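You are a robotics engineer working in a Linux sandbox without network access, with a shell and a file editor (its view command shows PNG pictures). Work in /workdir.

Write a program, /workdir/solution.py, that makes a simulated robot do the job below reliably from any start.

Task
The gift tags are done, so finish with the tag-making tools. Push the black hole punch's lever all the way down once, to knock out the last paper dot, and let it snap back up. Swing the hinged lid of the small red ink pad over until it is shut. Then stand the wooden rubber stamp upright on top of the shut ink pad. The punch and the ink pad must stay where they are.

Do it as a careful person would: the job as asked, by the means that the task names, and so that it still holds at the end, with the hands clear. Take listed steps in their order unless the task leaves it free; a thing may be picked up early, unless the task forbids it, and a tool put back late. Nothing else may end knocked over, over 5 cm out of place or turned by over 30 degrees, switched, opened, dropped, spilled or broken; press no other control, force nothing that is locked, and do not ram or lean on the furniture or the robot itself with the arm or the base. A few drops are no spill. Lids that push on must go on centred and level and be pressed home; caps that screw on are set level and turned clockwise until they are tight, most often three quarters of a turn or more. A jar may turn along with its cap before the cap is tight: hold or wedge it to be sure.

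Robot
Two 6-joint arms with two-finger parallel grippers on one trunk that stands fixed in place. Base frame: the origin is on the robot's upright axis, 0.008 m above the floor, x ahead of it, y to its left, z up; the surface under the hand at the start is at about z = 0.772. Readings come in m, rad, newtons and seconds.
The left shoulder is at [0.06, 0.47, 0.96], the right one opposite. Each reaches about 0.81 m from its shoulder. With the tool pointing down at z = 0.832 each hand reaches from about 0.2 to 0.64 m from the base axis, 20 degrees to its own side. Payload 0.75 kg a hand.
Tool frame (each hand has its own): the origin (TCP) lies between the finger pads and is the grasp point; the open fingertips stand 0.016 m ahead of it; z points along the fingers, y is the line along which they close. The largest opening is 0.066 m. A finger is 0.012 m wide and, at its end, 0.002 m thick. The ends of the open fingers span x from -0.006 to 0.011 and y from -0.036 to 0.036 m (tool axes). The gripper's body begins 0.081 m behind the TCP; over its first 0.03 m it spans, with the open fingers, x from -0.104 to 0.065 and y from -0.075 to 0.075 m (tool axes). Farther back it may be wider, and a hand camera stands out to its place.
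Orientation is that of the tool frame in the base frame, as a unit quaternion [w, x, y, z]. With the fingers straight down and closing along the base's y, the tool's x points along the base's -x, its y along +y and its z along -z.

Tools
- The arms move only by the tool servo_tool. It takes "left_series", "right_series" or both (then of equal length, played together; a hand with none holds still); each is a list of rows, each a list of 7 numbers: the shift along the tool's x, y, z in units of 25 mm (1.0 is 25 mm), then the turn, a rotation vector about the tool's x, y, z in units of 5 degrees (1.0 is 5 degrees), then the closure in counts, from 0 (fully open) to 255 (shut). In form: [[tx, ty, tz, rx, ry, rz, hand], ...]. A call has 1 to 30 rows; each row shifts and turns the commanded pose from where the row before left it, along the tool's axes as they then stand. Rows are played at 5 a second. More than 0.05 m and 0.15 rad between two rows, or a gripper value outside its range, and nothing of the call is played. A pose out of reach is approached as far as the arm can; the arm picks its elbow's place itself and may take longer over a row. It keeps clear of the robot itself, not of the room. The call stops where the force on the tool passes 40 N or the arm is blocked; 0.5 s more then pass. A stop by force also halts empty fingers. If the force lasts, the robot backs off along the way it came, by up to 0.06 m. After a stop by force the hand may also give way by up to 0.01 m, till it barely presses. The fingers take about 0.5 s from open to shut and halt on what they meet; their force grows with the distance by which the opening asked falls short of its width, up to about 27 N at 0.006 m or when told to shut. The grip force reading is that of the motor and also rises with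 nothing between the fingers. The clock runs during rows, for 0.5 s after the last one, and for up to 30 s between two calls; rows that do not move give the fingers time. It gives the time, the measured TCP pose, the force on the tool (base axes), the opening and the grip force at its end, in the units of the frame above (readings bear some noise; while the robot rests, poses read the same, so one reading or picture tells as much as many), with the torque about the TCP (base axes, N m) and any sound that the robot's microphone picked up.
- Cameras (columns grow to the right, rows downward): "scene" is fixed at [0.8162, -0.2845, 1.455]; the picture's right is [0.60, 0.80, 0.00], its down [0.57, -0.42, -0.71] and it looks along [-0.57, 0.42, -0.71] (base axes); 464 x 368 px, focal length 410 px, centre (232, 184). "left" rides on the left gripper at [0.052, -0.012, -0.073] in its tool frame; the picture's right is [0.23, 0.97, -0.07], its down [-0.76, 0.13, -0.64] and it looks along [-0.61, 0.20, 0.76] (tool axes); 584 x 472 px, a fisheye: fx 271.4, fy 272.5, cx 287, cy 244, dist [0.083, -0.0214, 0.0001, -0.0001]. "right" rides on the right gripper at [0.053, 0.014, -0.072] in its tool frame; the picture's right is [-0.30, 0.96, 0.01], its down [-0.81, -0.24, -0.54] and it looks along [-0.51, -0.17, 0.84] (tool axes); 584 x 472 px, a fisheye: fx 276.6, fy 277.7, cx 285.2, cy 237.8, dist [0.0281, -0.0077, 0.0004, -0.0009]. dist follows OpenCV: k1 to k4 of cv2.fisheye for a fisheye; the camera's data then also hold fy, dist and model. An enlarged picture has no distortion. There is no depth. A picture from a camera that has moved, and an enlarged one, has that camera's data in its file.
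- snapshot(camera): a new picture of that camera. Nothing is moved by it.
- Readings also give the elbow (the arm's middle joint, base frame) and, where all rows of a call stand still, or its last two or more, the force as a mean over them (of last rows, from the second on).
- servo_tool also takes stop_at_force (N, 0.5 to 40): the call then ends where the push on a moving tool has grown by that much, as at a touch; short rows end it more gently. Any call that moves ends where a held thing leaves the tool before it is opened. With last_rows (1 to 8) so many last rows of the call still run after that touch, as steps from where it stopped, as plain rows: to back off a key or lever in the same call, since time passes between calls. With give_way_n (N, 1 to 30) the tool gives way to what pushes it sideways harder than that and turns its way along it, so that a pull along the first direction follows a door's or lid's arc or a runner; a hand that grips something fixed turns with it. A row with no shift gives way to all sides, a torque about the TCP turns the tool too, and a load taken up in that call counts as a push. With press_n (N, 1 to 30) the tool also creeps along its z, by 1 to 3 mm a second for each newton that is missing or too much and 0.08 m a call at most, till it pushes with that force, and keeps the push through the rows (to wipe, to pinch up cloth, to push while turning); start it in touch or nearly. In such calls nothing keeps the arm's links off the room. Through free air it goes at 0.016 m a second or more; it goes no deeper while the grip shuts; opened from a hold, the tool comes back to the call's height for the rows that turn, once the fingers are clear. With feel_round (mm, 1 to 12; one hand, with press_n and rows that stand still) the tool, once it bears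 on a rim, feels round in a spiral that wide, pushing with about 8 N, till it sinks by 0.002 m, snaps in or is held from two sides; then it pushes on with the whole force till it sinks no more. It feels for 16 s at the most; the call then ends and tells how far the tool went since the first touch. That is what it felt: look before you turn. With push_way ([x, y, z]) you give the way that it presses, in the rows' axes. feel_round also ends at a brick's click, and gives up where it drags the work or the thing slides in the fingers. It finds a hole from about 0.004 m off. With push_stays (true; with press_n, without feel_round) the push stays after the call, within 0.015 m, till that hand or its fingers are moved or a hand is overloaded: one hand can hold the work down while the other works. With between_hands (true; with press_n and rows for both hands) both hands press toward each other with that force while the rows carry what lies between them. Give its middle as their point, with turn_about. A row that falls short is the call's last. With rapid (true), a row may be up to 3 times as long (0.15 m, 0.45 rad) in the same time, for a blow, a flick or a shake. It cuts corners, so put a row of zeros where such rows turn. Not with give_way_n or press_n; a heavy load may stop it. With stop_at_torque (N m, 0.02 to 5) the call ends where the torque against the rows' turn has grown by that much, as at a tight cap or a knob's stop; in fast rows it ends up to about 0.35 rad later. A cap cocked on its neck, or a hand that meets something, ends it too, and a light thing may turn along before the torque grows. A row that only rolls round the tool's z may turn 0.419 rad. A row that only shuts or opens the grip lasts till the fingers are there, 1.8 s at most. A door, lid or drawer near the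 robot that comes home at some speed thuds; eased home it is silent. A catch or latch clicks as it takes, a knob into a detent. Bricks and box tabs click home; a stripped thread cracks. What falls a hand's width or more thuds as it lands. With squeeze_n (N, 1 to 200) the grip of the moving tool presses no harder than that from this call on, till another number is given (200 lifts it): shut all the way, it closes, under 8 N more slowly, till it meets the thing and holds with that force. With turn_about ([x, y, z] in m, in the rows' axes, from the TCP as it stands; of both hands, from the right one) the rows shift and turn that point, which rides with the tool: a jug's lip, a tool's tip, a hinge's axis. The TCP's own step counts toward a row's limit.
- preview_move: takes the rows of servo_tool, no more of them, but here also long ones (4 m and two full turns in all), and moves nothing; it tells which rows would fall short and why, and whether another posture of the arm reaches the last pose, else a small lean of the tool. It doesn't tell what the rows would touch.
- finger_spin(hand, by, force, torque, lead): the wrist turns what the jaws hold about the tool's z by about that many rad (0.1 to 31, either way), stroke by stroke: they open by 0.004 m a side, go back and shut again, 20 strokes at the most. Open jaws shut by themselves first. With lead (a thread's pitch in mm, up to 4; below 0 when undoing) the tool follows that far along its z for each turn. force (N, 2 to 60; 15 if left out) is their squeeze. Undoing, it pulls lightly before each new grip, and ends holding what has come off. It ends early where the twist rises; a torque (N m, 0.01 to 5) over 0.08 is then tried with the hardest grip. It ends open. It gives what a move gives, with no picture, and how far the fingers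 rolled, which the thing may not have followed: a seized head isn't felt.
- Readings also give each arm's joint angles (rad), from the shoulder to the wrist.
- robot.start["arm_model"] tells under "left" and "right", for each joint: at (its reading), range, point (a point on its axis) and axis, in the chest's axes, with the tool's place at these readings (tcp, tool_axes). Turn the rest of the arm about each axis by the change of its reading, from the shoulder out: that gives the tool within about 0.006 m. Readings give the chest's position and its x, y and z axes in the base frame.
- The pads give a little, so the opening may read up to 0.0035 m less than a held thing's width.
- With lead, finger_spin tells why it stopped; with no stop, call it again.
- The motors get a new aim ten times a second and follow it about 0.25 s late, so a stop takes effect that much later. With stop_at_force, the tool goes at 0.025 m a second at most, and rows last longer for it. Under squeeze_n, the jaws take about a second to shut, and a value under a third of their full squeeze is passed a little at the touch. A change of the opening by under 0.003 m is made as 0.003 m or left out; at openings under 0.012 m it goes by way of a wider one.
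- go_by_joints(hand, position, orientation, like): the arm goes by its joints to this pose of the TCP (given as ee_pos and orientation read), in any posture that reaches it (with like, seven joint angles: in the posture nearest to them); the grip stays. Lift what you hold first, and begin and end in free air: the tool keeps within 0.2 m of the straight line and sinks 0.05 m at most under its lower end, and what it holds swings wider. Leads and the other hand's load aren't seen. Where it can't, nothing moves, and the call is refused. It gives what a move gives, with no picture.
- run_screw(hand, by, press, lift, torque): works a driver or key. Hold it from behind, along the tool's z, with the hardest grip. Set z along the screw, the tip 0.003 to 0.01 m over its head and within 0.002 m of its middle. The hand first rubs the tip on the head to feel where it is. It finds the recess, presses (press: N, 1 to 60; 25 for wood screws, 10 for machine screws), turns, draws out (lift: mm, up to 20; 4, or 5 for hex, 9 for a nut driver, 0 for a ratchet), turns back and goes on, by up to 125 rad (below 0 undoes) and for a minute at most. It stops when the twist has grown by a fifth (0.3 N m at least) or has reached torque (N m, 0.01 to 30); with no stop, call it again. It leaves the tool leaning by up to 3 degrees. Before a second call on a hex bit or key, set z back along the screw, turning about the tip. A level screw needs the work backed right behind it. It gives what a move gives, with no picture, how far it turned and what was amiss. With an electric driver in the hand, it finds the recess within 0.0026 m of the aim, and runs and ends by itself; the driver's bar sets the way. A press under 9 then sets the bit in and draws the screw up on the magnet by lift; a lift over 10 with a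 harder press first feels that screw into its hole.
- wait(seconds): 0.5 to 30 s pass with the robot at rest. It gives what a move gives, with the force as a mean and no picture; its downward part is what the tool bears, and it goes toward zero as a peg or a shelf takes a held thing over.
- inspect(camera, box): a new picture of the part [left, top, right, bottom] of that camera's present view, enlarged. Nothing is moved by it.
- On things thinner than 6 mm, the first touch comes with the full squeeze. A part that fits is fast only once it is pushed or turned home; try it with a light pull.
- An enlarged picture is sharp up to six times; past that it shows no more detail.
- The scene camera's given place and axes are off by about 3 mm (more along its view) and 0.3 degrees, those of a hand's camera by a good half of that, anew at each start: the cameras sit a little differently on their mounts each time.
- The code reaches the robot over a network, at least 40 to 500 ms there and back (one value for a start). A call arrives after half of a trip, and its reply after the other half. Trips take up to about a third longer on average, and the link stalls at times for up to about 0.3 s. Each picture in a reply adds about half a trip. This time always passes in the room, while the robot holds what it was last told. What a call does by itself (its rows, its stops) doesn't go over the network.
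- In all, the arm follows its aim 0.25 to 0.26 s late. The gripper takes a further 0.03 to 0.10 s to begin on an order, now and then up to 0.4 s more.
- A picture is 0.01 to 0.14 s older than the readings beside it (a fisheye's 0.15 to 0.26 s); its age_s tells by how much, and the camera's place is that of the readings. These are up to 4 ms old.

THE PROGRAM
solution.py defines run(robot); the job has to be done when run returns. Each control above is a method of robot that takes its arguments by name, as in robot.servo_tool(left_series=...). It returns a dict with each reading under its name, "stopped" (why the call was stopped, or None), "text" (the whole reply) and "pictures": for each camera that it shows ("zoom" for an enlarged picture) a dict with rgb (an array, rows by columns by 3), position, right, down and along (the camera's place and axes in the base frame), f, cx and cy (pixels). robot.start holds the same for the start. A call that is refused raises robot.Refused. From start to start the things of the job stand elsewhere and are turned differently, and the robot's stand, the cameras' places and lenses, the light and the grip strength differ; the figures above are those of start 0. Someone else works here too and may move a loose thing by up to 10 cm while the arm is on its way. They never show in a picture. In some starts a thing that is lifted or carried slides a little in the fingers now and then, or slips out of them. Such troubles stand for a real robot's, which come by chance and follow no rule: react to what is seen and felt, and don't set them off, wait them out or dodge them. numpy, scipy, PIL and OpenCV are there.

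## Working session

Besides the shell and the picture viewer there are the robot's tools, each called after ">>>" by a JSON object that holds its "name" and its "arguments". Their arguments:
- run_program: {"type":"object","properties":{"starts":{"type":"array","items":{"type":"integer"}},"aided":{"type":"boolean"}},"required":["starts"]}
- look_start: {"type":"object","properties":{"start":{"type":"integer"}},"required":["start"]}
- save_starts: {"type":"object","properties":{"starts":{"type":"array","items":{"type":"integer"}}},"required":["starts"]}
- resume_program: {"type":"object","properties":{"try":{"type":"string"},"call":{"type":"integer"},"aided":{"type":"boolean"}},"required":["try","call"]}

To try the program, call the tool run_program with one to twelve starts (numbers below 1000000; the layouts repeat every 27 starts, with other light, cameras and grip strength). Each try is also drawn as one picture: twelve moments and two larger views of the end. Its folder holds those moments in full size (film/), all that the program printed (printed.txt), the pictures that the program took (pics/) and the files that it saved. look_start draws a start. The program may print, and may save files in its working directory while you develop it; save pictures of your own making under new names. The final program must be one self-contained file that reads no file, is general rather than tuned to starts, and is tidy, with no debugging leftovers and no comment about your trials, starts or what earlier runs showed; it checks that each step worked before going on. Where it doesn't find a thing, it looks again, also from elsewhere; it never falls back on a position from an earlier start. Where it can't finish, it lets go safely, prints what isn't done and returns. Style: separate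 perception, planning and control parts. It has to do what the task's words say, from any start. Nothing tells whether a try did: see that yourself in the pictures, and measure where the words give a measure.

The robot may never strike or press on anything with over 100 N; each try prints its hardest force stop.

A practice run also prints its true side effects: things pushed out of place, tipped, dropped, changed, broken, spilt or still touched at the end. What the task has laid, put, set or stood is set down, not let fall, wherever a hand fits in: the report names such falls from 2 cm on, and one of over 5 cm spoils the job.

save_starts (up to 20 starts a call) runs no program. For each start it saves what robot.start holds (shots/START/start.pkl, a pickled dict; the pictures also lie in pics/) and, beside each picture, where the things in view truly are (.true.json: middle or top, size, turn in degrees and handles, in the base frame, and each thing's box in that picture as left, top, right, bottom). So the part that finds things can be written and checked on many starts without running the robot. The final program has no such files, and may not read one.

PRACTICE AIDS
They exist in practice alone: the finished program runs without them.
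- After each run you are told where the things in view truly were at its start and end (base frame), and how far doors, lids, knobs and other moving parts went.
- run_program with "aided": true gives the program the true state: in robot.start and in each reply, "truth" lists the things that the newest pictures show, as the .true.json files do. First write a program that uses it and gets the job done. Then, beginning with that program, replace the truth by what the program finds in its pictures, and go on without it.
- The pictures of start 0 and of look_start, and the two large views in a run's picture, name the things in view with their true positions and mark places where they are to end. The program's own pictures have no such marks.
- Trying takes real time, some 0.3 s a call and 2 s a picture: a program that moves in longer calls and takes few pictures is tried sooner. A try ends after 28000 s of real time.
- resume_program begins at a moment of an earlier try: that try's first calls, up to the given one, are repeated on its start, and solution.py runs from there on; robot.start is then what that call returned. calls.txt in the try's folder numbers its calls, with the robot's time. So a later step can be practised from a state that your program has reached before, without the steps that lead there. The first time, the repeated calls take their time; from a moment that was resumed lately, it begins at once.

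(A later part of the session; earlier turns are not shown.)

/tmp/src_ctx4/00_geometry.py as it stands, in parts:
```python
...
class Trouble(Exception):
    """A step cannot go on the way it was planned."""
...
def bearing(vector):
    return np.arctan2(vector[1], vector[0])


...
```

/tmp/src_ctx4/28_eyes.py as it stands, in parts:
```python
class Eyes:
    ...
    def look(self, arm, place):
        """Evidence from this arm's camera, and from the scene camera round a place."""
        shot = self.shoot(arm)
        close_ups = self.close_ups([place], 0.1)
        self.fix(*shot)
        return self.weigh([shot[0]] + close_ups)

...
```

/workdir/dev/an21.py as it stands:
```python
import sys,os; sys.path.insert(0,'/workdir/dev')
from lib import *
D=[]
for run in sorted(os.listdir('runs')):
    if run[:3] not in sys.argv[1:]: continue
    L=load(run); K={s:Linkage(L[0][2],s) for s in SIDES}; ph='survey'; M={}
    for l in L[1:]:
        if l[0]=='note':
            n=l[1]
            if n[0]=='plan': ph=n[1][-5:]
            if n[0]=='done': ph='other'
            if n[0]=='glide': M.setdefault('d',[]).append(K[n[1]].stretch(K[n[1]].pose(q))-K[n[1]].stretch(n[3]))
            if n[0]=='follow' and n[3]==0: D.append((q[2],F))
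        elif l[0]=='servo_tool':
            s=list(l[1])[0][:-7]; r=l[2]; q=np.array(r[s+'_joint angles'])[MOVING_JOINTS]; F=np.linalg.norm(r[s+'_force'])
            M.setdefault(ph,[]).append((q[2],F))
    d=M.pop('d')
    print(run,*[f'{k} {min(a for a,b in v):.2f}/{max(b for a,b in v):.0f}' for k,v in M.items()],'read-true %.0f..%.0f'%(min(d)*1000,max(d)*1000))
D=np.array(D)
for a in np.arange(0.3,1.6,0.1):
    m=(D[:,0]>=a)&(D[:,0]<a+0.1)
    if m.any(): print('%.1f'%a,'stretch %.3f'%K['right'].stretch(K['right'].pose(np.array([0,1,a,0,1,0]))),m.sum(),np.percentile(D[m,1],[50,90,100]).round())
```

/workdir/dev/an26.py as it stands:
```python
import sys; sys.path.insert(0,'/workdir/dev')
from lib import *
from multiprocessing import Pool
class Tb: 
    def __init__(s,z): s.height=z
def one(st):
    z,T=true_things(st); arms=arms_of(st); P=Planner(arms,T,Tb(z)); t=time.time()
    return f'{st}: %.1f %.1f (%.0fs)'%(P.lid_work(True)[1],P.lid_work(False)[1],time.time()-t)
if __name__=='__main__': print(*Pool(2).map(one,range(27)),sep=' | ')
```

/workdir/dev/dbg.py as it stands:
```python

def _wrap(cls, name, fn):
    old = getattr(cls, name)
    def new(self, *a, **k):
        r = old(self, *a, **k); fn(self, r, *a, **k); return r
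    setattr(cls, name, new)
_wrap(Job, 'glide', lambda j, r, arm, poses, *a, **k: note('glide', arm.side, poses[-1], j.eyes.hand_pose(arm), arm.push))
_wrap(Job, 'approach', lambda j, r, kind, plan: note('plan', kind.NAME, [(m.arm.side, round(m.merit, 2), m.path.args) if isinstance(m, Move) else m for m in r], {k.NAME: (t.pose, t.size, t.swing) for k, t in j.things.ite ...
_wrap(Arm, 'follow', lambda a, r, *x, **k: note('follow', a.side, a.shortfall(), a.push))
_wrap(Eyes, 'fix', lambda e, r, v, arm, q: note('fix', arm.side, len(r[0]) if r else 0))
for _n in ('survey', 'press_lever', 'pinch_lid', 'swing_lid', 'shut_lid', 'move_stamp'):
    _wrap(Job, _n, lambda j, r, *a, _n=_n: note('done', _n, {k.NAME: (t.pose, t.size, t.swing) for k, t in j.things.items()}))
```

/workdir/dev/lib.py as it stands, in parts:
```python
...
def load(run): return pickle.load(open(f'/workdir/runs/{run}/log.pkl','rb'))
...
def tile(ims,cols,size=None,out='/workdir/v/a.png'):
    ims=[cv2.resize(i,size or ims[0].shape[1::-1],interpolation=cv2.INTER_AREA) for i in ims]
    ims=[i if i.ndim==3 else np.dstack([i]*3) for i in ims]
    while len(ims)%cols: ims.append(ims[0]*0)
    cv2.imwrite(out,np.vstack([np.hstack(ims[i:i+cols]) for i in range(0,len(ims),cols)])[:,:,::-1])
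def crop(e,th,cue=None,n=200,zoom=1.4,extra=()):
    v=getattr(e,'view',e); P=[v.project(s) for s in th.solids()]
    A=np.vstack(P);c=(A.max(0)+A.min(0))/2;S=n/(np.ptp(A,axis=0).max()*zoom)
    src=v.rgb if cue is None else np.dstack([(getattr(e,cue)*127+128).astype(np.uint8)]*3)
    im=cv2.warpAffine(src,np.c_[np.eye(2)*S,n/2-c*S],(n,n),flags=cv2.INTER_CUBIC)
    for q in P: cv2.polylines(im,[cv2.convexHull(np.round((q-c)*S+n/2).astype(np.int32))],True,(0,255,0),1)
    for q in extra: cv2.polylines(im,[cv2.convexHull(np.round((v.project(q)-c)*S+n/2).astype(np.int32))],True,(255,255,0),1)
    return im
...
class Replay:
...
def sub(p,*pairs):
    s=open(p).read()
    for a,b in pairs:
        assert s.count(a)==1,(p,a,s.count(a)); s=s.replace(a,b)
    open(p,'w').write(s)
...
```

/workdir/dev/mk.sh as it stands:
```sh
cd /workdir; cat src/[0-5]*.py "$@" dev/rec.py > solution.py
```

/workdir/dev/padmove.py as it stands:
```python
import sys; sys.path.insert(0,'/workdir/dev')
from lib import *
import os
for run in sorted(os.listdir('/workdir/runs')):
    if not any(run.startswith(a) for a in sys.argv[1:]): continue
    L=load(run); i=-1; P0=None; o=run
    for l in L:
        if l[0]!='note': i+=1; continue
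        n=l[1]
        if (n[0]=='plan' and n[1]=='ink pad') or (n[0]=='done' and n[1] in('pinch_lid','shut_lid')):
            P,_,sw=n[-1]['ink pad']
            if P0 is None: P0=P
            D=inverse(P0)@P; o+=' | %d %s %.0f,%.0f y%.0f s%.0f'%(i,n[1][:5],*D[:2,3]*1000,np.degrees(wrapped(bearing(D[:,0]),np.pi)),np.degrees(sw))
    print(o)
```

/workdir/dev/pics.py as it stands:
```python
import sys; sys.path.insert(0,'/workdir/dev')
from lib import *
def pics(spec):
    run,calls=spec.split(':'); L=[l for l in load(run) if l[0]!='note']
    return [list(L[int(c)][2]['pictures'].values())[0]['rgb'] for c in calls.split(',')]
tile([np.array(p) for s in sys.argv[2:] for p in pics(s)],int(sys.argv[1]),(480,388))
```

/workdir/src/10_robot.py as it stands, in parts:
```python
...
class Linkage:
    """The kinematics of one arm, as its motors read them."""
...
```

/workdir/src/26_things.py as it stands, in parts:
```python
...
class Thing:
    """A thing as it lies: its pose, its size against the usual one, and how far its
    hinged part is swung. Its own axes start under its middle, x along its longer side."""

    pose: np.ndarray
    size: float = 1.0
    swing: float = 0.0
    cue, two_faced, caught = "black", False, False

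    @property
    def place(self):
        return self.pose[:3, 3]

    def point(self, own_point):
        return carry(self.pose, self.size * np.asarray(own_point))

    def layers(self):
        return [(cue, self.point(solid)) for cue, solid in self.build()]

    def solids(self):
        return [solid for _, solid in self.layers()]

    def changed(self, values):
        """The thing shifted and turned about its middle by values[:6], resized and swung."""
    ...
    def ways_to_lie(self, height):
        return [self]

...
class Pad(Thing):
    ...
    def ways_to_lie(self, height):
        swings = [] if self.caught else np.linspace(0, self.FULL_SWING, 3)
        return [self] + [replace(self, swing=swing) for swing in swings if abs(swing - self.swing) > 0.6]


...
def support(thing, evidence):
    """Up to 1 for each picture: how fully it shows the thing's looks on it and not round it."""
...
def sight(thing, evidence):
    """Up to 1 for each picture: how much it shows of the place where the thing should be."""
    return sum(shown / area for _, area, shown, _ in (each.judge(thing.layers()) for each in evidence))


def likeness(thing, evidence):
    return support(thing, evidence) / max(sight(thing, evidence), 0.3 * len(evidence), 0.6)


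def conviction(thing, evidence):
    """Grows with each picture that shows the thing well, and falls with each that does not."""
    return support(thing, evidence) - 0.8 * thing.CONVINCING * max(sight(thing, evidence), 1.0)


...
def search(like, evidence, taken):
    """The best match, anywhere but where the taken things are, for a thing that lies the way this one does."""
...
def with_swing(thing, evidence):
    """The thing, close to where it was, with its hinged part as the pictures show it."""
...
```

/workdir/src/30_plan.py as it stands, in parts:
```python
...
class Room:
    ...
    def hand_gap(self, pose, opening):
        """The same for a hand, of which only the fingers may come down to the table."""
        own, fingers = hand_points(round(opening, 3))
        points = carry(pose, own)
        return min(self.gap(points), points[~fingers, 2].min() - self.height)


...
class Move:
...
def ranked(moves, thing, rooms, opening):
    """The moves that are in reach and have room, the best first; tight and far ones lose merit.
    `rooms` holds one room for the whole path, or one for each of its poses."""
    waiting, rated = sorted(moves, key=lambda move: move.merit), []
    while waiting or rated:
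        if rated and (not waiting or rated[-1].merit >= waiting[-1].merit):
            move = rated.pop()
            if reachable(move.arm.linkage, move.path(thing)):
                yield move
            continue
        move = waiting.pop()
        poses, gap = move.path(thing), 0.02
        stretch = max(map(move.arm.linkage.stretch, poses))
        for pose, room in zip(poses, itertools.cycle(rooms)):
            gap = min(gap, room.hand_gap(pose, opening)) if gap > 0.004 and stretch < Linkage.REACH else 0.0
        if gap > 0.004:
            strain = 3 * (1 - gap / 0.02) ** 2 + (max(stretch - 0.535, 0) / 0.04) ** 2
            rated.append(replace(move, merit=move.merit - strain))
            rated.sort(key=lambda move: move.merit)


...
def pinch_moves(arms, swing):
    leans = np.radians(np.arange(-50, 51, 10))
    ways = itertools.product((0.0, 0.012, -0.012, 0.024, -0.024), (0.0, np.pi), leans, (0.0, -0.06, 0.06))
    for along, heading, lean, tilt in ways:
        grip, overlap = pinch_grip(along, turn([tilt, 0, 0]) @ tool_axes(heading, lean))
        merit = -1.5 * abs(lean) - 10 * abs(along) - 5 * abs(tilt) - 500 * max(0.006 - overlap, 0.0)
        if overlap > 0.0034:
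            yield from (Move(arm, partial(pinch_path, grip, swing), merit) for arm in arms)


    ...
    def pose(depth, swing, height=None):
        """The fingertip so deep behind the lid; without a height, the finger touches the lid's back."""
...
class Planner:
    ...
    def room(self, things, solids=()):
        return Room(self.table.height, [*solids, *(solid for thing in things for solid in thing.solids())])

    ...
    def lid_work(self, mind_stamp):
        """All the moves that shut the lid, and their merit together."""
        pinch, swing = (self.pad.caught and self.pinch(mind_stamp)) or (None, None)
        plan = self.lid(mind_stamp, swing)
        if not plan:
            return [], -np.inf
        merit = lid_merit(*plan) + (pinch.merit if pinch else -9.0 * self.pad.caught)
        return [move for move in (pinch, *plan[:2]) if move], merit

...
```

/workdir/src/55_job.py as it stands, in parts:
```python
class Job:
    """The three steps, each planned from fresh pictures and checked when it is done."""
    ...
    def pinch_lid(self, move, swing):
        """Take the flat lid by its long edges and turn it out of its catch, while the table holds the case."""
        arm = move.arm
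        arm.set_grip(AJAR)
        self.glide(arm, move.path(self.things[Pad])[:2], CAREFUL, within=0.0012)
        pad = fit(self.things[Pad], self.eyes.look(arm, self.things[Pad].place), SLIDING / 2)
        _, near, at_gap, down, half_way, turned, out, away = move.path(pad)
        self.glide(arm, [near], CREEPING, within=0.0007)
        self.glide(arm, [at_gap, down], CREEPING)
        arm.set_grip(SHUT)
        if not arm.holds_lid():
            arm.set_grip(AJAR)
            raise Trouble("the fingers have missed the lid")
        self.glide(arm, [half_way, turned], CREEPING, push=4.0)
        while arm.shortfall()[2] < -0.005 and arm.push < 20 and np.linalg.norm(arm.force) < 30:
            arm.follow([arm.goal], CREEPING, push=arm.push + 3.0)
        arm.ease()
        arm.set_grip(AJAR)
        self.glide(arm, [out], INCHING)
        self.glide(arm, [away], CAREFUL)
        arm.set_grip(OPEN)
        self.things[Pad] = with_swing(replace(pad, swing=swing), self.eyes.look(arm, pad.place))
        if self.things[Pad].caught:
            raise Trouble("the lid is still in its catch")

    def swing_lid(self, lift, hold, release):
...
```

```bash
cd /workdir && python3 - <<'E'
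import sys; sys.path.insert(0,'/workdir/dev')
from lib import sub
sub('src/30_plan.py',
('''            gap = min(gap, room.hand_gap(pose, opening)) if gap > 0.004 and stretch < Linkage.REACH else 0.0
        if gap > 0.004:
            strain = 3 * (1 - gap / 0.02) ** 2 + (max(stretch - 0.535, 0) / 0.04) ** 2
''','''            gap = min(gap, room.hand_gap(pose, opening)) if gap > 0 and stretch < Linkage.REACH else 0.0
        if gap > 0:
            strain = 3 * (1 - gap / 0.02) ** 2 + 3 * max(1 - gap / 0.005, 0) + (max(stretch - 0.535, 0) / 0.04) ** 2
'''),
('(0.0, 0.012, -0.012, 0.024, -0.024)','(0.0, 0.014, -0.014, 0.028, -0.028)'),
('np.arange(-50, 51, 10)','np.arange(-50, 51, 5)'),
('if overlap > 0.0034:','if overlap > 0.003:'),
('-9.0 * self.pad.caught','-12.0 * self.pad.caught'))
sub('src/55_job.py',
('''        self.things[Pad] = with_swing(replace(pad, swing=swing), self.eyes.look(arm, pad.place))
        if self.things[Pad].caught:
            raise Trouble("the lid is still in its catch")
''','''        if with_swing(replace(pad, swing=swing), self.eyes.look(arm, pad.place)).caught:
            raise Trouble("the lid is still in its catch")
        self.things[Pad] = replace(pad, swing=swing - 0.03)
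'''))
E
export OMP_NUM_THREADS=1 OPENBLAS_NUM_THREADS=1; python3 dev/an25.py | grep -E "none|m *-([2-9]|1[0-9])"; python3 dev/an26.py;  bash dev/mk.sh dev/dbg.py
```

```text
 3 | l m -2.9 sw0.38 x-28 z 9.2 lean 30 tilt-3 str436 gap 5 | l m -2.9 sw0.38 x-28 z 9.2 lean 30 tilt-3 str436 gap 5 0.4s
 4 | l m -2.6 sw0.38 x 14 z 8.0 lean 10 tilt 0 str566 gap 6 | l m -2.6 sw0.38 x 14 z 8.0 lean 10 tilt 0 str566 gap 6 0.5s
13 | l m -7.5 sw0.26 x 28 z10.0 lean 25 tilt 0 str581 gap 3 | l m -7.5 sw0.26 x 28 z10.0 lean 25 tilt 0 str581 gap 3 0.3s
14 | r m -3.6 sw0.38 x-28 z 9.7 lean-35 tilt-3 str578 gap 9 | r m -1.3 sw0.38 x  0 z10.4 lean-40 tilt-3 str535 gap26 0.2s
15 | l m -2.0 sw0.38 x  0 z 8.0 lean 10 tilt 0 str565 gap 9 0.5s
17 | r m -3.9 sw0.38 x  0 z10.3 lean 25 tilt-0 str590 gap11 | r m -2.0 sw0.38 x-28 z10.7 lean 40 tilt-3 str560 gap22 0.3s
26 | l m -8.4 sw0.38 x-28 z12.9 lean 45 tilt 0 str579 gap 2 | l m -8.4 sw0.38 x-28 z12.9 lean 45 tilt 0 str579 gap 2 0.2s
0: -2.7 -2.5 (8s) | 1: -3.3 -2.1 (7s) | 2: -2.4 -2.4 (9s) | 3: -5.6 -5.6 (8s) | 4: -5.5 -5.5 (12s) | 5: -2.5 -2.5 (11s) | 6: -1.9 -1.6 (8s) | 7: -1.8 -1.8 (8s) | 8: -5.2 -5.2 (9s) | 9: -3.9 -3.9 (9s) | 10: -3.8 -3.8 (8s) | 11: -2.0 -2.0 (10s) | 12: -2.7 -2.4 (13s) | 13: -12.9 -12.9 (11s) | 14: -8.1 -3.5 (6s) | 15: -5.3 -5.3 (6s) | 16: -6.1 -6.1 (9s) | 17: -6.1 -3.9 (7s) | 18: -4.9 -3.1 (12s) | 19: -7.1 -2.4 (6s) | 20: -4.2 -4.2 (9s) | 21: -3.0 -2.8 (9s) | 22: -4.5 -3.5 (10s) | 23: -4.1 -4.1 (8s) | 24: -2.7 -2.7 (8s) | 25: -2.6 -2.7 (5s) | 26: -14.9 -14.5 (7s)
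```

>>> {"name": "run_program", "arguments": {"starts": [26,40,107,31]}}

```text
start 26: the program ran to its end; ended at 315 s after 154 calls; force stops 0; side effects: none; picture: runs/030_start26/film.png
truly, at the start (base frame, m): hole punch lever middle [0.484, 0.134, 0.842], turned to -0.0 degrees (shut 0.0, open 16.0); ink pad lid middle [0.533, 0.026, 0.797], turned to -0.0 degrees (shut 0.0, open 180.0); rubber stamp middle [0.469, -0.225, 0.825], turned 145.0 degrees; red ink pad middle [0.532, -0.03, 0.794], turned -1.0 degrees; hole punch middle [0.494, 0.132, 0.805], turned -102.0 degrees; fox card middle [0.573, -0.177, 0.787], turned -34.0 degrees; paper hat cutout middle [0.593, -0.12, 0.787], turned 103.0 degrees; frosted paper sprig middle [0.62, -0.195, 0.787], turned 39.0 degrees
truly, at the end (base frame, m): hole punch lever middle [0.484, 0.134, 0.842], turned to -0.0 degrees (shut 0.0, open 16.0); ink pad lid middle [0.535, -0.029, 0.802], turned to 180.0 degrees (shut 0.0, open 180.0); rubber stamp middle [0.536, -0.029, 0.843], turned 178.0 degrees; red ink pad middle [0.535, -0.03, 0.794], turned 0.0 degrees; hole punch middle [0.494, 0.132, 0.805], turned -102.0 degrees; fox card middle [0.573, -0.177, 0.787], turned -34.0 degrees
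truly, parts that move: hole punch lever turns from 0 (shut) to 16 (open) degrees: -0 at the start, -0 to 16 on the way, -0 at the end; ink pad lid turns from 0 (shut) to 180 (open) degrees: -0 at the start, -0 to 180 on the way, 180 at the end
Done: the punch was pressed once, and the stamp stands on the shut ink pad.

start 40: the program ran to its end; ended at 401 s after 161 calls; force stops 0; side effects: none; picture: runs/030_start40/film.png
truly, at the start (base frame, m): hole punch lever middle [0.442, 0.128, 0.839], turned to -0.0 degrees (shut 0.0, open 16.0); ink pad lid middle [0.461, 0.022, 0.795], turned to -0.0 degrees (shut 0.0, open 180.0); rubber stamp middle [0.398, -0.274, 0.823], turned 19.0 degrees; red ink pad middle [0.444, -0.032, 0.792], turned -17.0 degrees; hole punch middle [0.452, 0.125, 0.802], turned -108.0 degrees; greeting card middle [0.583, 0.173, 0.784], turned -78.0 degrees; fox card middle [0.578, -0.214, 0.785], turned 169.0 degrees
truly, at the end (base frame, m): hole punch lever middle [0.443, 0.128, 0.839], turned to -0.0 degrees (shut 0.0, open 16.0); ink pad lid middle [0.447, -0.037, 0.799], turned to 180.0 degrees (shut 0.0, open 180.0); rubber stamp middle [0.446, -0.034, 0.84], turned -11.0 degrees; red ink pad middle [0.447, -0.039, 0.792], turned -11.0 degrees; hole punch middle [0.452, 0.125, 0.802], turned -109.0 degrees; patterned paper sheet middle [0.579, 0.345, 0.785], its own corners [[0.512, 0.408, 0.785], [0.516, 0.278, 0.784], [0.646, 0.282, 0.784], [0.642, 0.412, 0.784]], 100% lying open; fox card middle [0.578, -0.214, 0.785], turned 169.0 degrees; greeting card middle [0.583, 0.172, 0.784], turned -78.0 degrees
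truly, parts that move: hole punch lever turns from 0 (shut) to 16 (open) degrees: -0 at the start, -0 to 16 on the way, -0 at the end; ink pad lid turns from 0 (shut) to 180 (open) degrees: -0 at the start, -0 to 180 on the way, 180 at the end
Done: the punch was pressed once, and the stamp stands on the shut ink pad.

start 107: the program ran to its end; ended at 321 s after 155 calls; force stops 0; side effects: none; picture: runs/030_start107/film.png
truly, at the start (base frame, m): hole punch lever middle [0.484, 0.134, 0.842], turned to -0.0 degrees (shut 0.0, open 16.0); ink pad lid middle [0.533, 0.026, 0.797], turned to -0.0 degrees (shut 0.0, open 180.0); rubber stamp middle [0.469, -0.225, 0.825], turned 145.0 degrees; red ink pad middle [0.532, -0.03, 0.794], turned -1.0 degrees; hole punch middle [0.494, 0.132, 0.805], turned -102.0 degrees; greeting card middle [0.635, 0.138, 0.787], turned -89.0 degrees; foam tape roll middle [0.632, -0.037, 0.791], turned -96.0 degrees; paper hat cutout middle [0.593, -0.12, 0.787], turned 103.0 degrees; fox card middle [0.573, -0.177, 0.787], turned -34.0 degrees; plywood sledge shape middle [0.637, -0.105, 0.789], turned 64.0 degrees; paper poinsettia middle [0.64, -0.102, 0.787], turned 56.0 degrees
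truly, at the end (base frame, m): hole punch lever middle [0.484, 0.134, 0.842], turned to -0.0 degrees (shut 0.0, open 16.0); ink pad lid middle [0.533, -0.029, 0.802], turned to 180.0 degrees (shut 0.0, open 180.0); rubber stamp middle [0.534, -0.03, 0.843], turned 179.0 degrees; red ink pad middle [0.533, -0.03, 0.794], turned -1.0 degrees; hole punch middle [0.494, 0.132, 0.805], turned -102.0 degrees; fox card middle [0.573, -0.177, 0.787], turned -34.0 degrees
truly, parts that move: hole punch lever turns from 0 (shut) to 16 (open) degrees: -0 at the start, -0 to 16 on the way, -0 at the end; ink pad lid turns from 0 (shut) to 180 (open) degrees: -0 at the start, -0 to 180 on the way, 180 at the end
Done: the punch was pressed once, and the stamp stands on the shut ink pad.

start 31: the program ran to its end; ended at 337 s after 146 calls; force stops 0; side effects: none; picture: runs/030_start31/film.png
truly, at the start (base frame, m): hole punch lever middle [0.435, 0.173, 0.843], turned to -0.0 degrees (shut 0.0, open 16.0); ink pad lid middle [0.414, 0.057, 0.799], turned to -0.0 degrees (shut 0.0, open 180.0); rubber stamp middle [0.414, -0.282, 0.827], turned -38.0 degrees; red ink pad middle [0.386, 0.009, 0.796], turned -30.0 degrees; hole punch middle [0.444, 0.167, 0.806], turned -123.0 degrees; greeting card middle [0.605, 0.181, 0.788], turned -110.0 degrees; foam tape roll middle [0.607, 0.019, 0.793], turned -93.0 degrees; paper hat cutout middle [0.572, -0.067, 0.789], turned 91.0 degrees; fox card middle [0.56, -0.141, 0.789], turned -22.0 degrees; plywood sledge shape middle [0.616, -0.049, 0.79], turned 66.0 degrees; paper poinsettia middle [0.619, -0.046, 0.788], turned 59.0 degrees; paper poinsettia middle [0.636, -0.031, 0.789], turned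 -18.0 degrees; frosted paper sprig middle [0.603, -0.14, 0.788], turned 42.0 degrees; paper baubles cutout middle [0.629, -0.084, 0.789], turned -134.0 degrees; paper poinsettia middle [0.65, -0.053, 0.788], turned -5.0 degrees; patterned paper sheet middle [0.628, 0.364, 0.788], its own corners [[0.571, 0.437, 0.788], [0.555, 0.308, 0.788], [0.684, 0.291, 0.788], [0.7, 0.42, 0.788]], 100% lying open
truly, at the end (base frame, m): hole punch lever middle [0.435, 0.173, 0.843], turned to -0.0 degrees (shut 0.0, open 16.0); ink pad lid middle [0.388, 0.013, 0.803], turned to 180.0 degrees (shut 0.0, open 180.0); rubber stamp middle [0.388, 0.014, 0.844], turned -35.0 degrees; red ink pad middle [0.387, 0.012, 0.796], turned -35.0 degrees; hole punch middle [0.444, 0.167, 0.806], turned -123.0 degrees; fox card middle [0.56, -0.141, 0.789], turned -22.0 degrees; clear wrapper middle [0.568, -0.467, 0.793], its own corners [[0.534, -0.461, 0.788], [0.54, -0.486, 0.788], [0.601, -0.466, 0.788], [0.597, -0.451, 0.788]], 72% lying open; greeting card middle [0.605, 0.181, 0.788], turned -110.0 degrees
truly, parts that move: hole punch lever turns from 0 (shut) to 16 (open) degrees: -0 at the start, -0 to 16 on the way, -0 at the end; ink pad lid turns from 0 (shut) to 180 (open) degrees: -0 at the start, -0 to 180 on the way, 180 at the end
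Done: the punch was pressed once, and the stamp stands on the shut ink pad.
```

```bash
cd /workdir && python3 dev/padmove.py 030; python3 dev/an21.py 027 030 | cut -c1-200; cp -r src /tmp/src_ctx5a
```

```text
030_start107 | 52 ink p 0,0 y0 s0 | 72 pinch 0,-0 y0 s20 | 78 ink p 1,1 y-1 s20 | 133 shut_ 1,-1 y0 s180
030_start26 | 52 ink p 0,0 y0 s0 | 74 pinch 0,-0 y0 s20 | 80 ink p 1,-1 y0 s20 | 131 shut_ 2,0 y-1 s180
030_start31 | 50 ink p 0,0 y0 s0 | 69 pinch 0,0 y-0 s20 | 73 ink p -0,-0 y-2 s20 | 125 shut_ -0,5 y-3 s180
030_start40 | 49 ink p 0,0 y0 s0 | 69 pinch 1,0 y1 s13 | 83 ink p 2,-1 y3 s0 | 140 shut_ 4,-1 y6 s180
027_start15 survey 1.19/24 other 0.85/25 punch 1.45/31 k pad 0.93/28 stamp 1.25/18 read-true -8..1
027_start17 survey 1.19/21 other 0.85/30 punch 1.48/27 stamp 1.09/26 k pad 1.07/29 read-true -5..3
027_start24 survey 1.18/21 other 0.85/24 punch 1.24/33 k pad 0.84/27 stamp 0.83/29 read-true 3..11
027_start3 survey 1.19/21 other 0.86/30 punch 1.11/27 k pad 1.53/22 stamp 1.05/27 read-true -4..5
027_start41 survey 1.19/22 other 0.84/30 punch 1.50/30 stamp 1.15/23 k pad 1.12/26 read-true -7..5
030_start107 survey 1.19/18 other 0.63/30 punch 1.00/38 k pad 0.62/36 stamp 1.10/24 read-true 6..10
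030_start26 survey 1.19/21 other 0.63/31 punch 1.01/34 k pad 0.65/36 stamp 1.05/24 read-true 5..8
030_start31 survey 1.19/25 other 0.86/33 punch 1.45/33 k pad 1.08/25 stamp 1.16/24 read-true -7..4
030_start40 survey 1.19/22 other 0.86/27 punch 1.23/29 k pad 0.70/37 stamp 1.15/24 read-true -3..3
0.6 stretch 0.593 20 [12. 36. 36.]
0.7 stretch 0.587 5 [11. 24. 28.]
0.8 stretch 0.578 31 [17. 30. 33.]
0.9 stretch 0.569 19 [23. 26. 27.]
1.0 stretch 0.557 69 [20. 26. 28.]
1.1 stretch 0.545 103 [17. 24. 29.]
1.2 stretch 0.531 43 [17. 22. 26.]
1.3 stretch 0.516 57 [17. 20. 22.]
1.4 stretch 0.499 66 [17. 20. 23.]
1.5 stretch 0.481 47 [15. 19. 21.]
```

View /workdir/runs/030_start26/film.png

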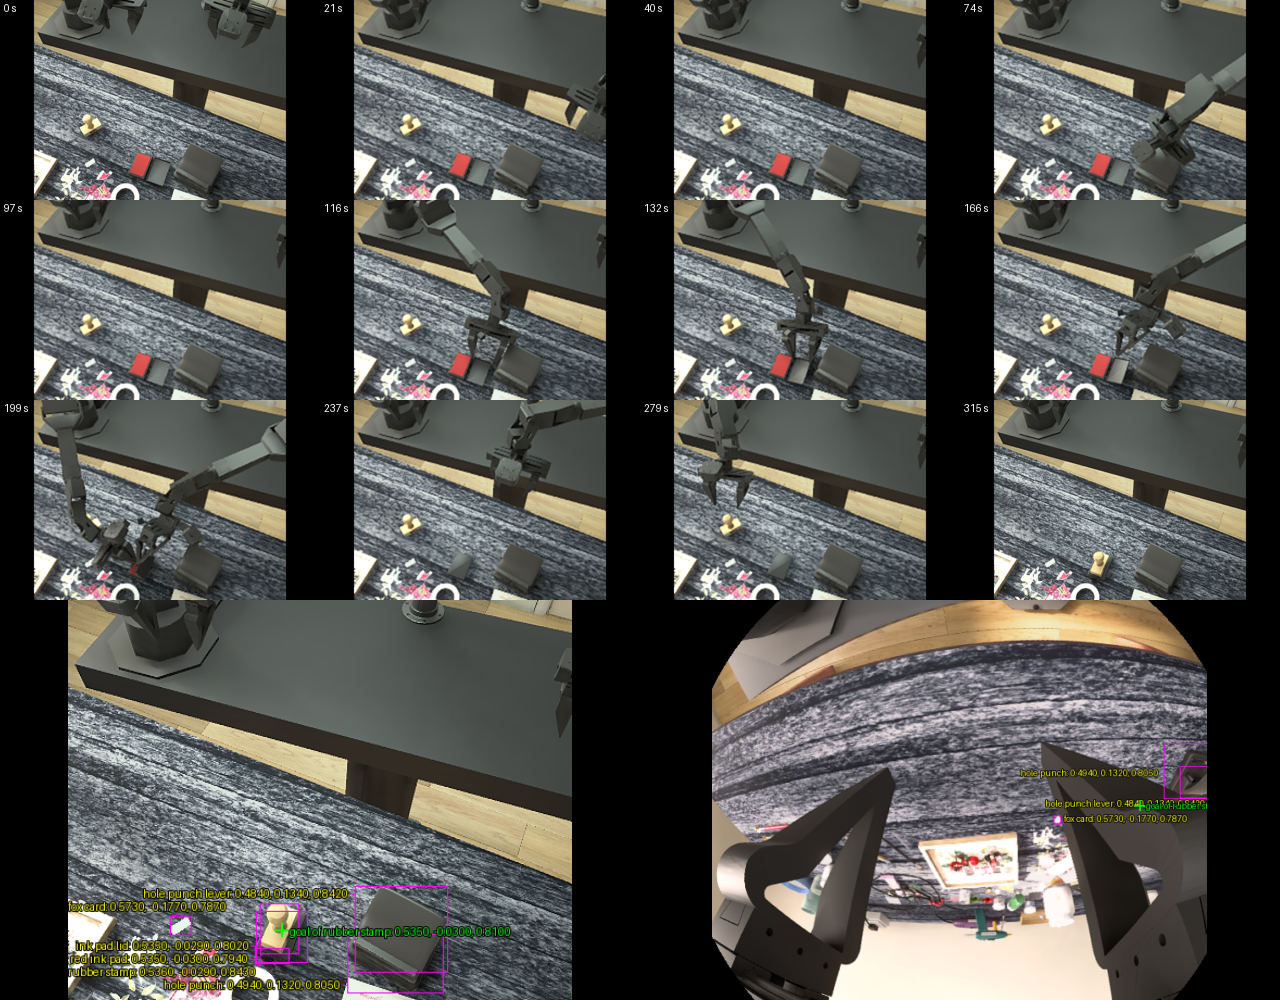

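```bash
cd /workdir && python3 dev/tl.py 030_start40 56 84 | cut -c1-90; python3 dev/pics.py 3 030_start40:68,69,72,73,74,78
```

```text
   short [ 0.24 -0.81  0.66] push 0
56 t127 l n4 z823.6 F[ 12 -15  -5] w57    short [-0.26 -0.21 -3.24] push 0
57 t129 l n4 z821.4 F[ 2 -2  3] w57    short [ 1.54  0.39 -1.04] push 0
58 t130 l n4 z817.5 F[-14  17   2] w57    short [ 1.54 -0.81  2.86] push 0
59 t132 l n4 z818.8 F[-16  20   1] w57    short [ 1.04 -0.61  1.56] push 0
60 t134 l n6 z809.0 F[ 5 -6  4] w57    short [-0.51 -0.31  0.48] push 0
61 t136 l n3 z808.8 F[-9 12  4] w51 
62 t142 l n27 z815.5 F[-16  25   4] w51    short [-0.69 -0.32  1.26] push 4
63 t144 l n4 z815.8 F[0 0 2] w51    short [-0.49  0.28  0.96] push 0
64 t145 l n3 z816.7 F[-9 15  3] w57 
65 t149 l n16 z830.7 F[ 1  2 -7] w57    short [-0.4   1.82 -4.32] push 0
66 t152 l n9 z871.7 F[ 0  1 -9] w57    short [-0.37  0.74 -3.66] push 0
67 t154 l n3 z876.2 F[ 16 -25  -2] w66 
68 snapshot left
69 inspect scene   fix 113
== pinch_lid
70 t165 l n20 z903.4 F[  8 -17  -6] w66    short [-1.    1.28 -4.58] push 0
71 snapshot left
72 inspect scene   fix 180
73 inspect scene
74 t177 l n28 z1041.8 F[ 7 -8  3] w66    short [-0.9  1.2 -1.8] push 0
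75 t183 r n25 z920.7 F[ -8 -23   2] w66    short [1.19 0.45 0.54] push 0
76 snapshot right
77 inspect scene   fix 97
78 inspect scene
79 t197 r n25 z1039.3 F[ 9 10  6] w66    short [0.1 0.  0.7] push 0
80 t204 l n28 z892.9 F[-7 16  3] w66    short [ 0.47 -0.07  1.13] push 0
81 snapshot left
82 inspect scene   fix 189
83 inspect scene
== plan ink pad [('left', np.float64(-2.78)), ('right', np.float64(-1.92))]
84 t208 r n3 z1039.3 F[8 8 3] w0 Traceback (most recent call last):
  File "/workdir/dev/pics.py", line 6, in <module>
    tile([np.array(p) for s in sys.argv[2:] for p in pics(s)],int(sys.argv[1]),(480,388))
                                                     ~~~~^^^
  File "/workdir/dev/pics.py", line 5, in pics
    return [list(L[int(c)][2]['pictures'].values())[0]['rgb'] for c in calls.split(',')]
            ~~~~~~~~~~~~~~~~~~~~~~~~~~~~~~~~~~~~~~~^^^
IndexError: list index out of range
```

View /workdir/v/a.png

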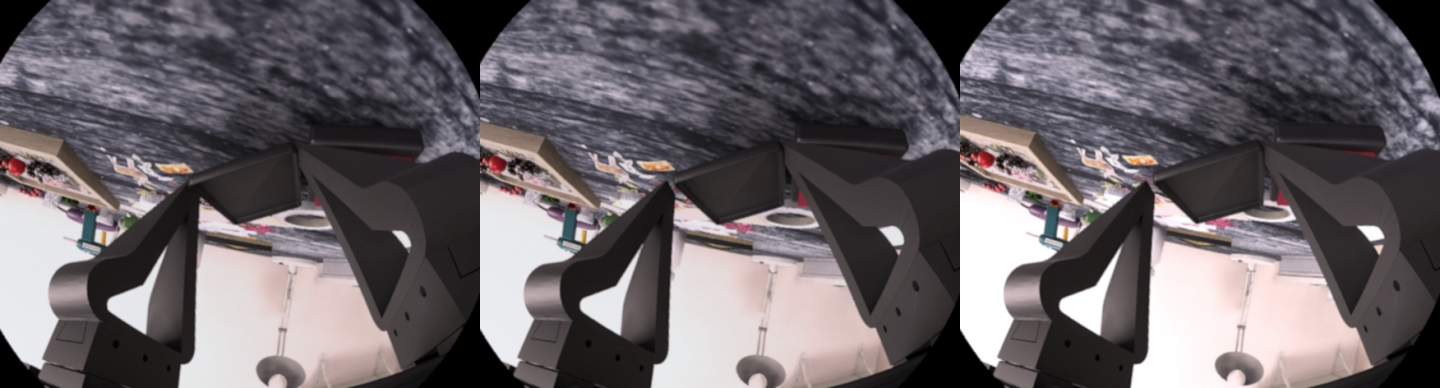

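```bash
cd /workdir && cat > dev/rp.py <<'E'
import sys; sys.path.insert(0,'/workdir/dev')
import lib
from lib import *
run=sys.argv[1]; stop=int(sys.argv[2]) if len(sys.argv)>2 else 9999
R=Replay(run); ims=[]
def show(t): return '%s %.0f,%.0f y%.0f s%.0f z%.2f'%(t.NAME[-5:],*t.place[:2]*1000,np.degrees(bearing(t.pose[:,0])),np.degrees(t.swing),t.size)
def wrap(name):
    old=getattr(Job,name)
    def new(j,*a):
        try: return old(j,*a)
        finally:
            print(R.i,name,' | '.join(map(show,j.things.values())))
            if R.i>=stop: tile(ims[-12:],6); raise SystemExit
    setattr(Job,name,new)
for n in('survey','look_again','pinch_lid'): wrap(n)
of=Job.find
def nf(j,like,ev):
    r=of(j,like,ev)
    if len(ev)<4 and isinstance(like,Pad): ims.extend(crop(e,r or like,n=230) for e in ev[:2]); lib.LAST=(like,ev); pickle.dump((like,ev),open(f'/tmp/find_{R.i}.pkl','wb'))
    return r
Job.find=nf
try: lib.run(R)
except StopIteration as e: print(e)
tile(ims[-12:],6)
E
python3 dev/rp.py 030_start40 83
```

```text
27 survey punch 453,122 y-107 s0 z1.00 | k pad 445,-35 y-17 s0 z1.00 | stamp 400,-276 y21 s0 z1.00
31 look_again punch 453,122 y-107 s0 z1.00 | k pad 445,-35 y-17 s0 z1.00 | stamp 400,-276 y21 s0 z1.00
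49 look_again punch 453,122 y-107 s0 z1.00 | k pad 444,-36 y-18 s0 z1.00 | stamp 400,-276 y21 s0 z1.00
69 pinch_lid punch 453,122 y-107 s0 z1.00 | k pad 444,-36 y-16 s13 z1.00 | stamp 400,-276 y21 s0 z1.00
73 look_again punch 453,122 y-107 s0 z1.00 | k pad 459,18 y-23 s180 z1.00 | stamp 400,-276 y21 s0 z1.00
78 look_again punch 453,122 y-107 s0 z1.00 | k pad 445,-39 y-15 s0 z1.00 | stamp 400,-276 y21 s0 z1.00
83 look_again punch 453,122 y-107 s0 z1.00 | k pad 445,-38 y-15 s0 z1.00 | stamp 400,-276 y21 s0 z1.00
```

View /workdir/v/a.png

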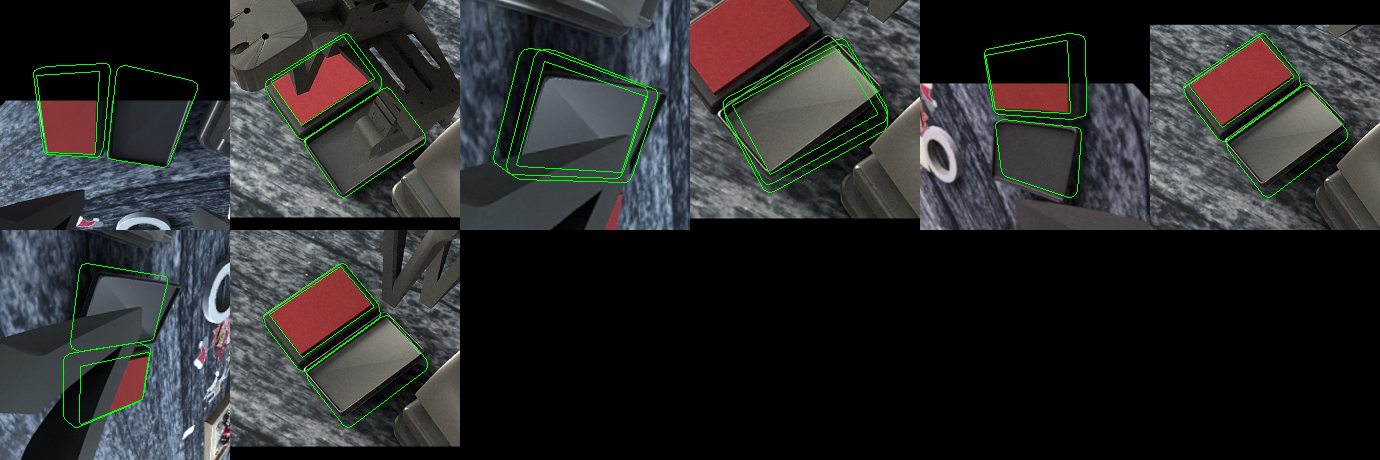

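```bash
cd /workdir && python3 - <<'E'
import sys; sys.path.insert(0,'/workdir/dev')
from lib import sub
sub('src/26_things.py',
('cue, two_faced, caught = "black", False, False','cue, two_faced, caught, spread = "black", False, False, 1.0'),
('''    @property
    def shut(self):''','''    @property
    def spread(self):
        """How much more there is to see of it than when it is shut."""
        return np.interp(self.swing, [0.0, self.FULL_SWING], [2.0, 1.0])

    @property
    def shut(self):'''),
('return support(thing, evidence) - 0.8 * thing.CONVINCING * max(sight(thing, evidence), 1.0)','return thing.spread * (support(thing, evidence) - 0.8 * thing.CONVINCING * max(sight(thing, evidence), 1.0))'))
E
python3 - <<'E'
import sys; sys.path.insert(0,'/workdir/dev')
from lib import *
like,ev=pickle.load(open('/tmp/find_73.pkl','rb'))
for w in like.ways_to_lie(0):
    t=search(w,ev,[]); print(t.place*1000,t.swing,conviction(t,ev),likeness(t,ev))
E
bash dev/mk.sh dev/dbg.py
```

```text
[444.5  -40.25 782.72] 0.23 0.8489238876289595 0.5745763271104469
[448.5  -24.25 782.72] 1.5707963267948966 0.061864262152349636 0.27497831981236825
[459.    18.   782.72] 3.141592653589793 0.461232350057082 0.522655398974544
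```

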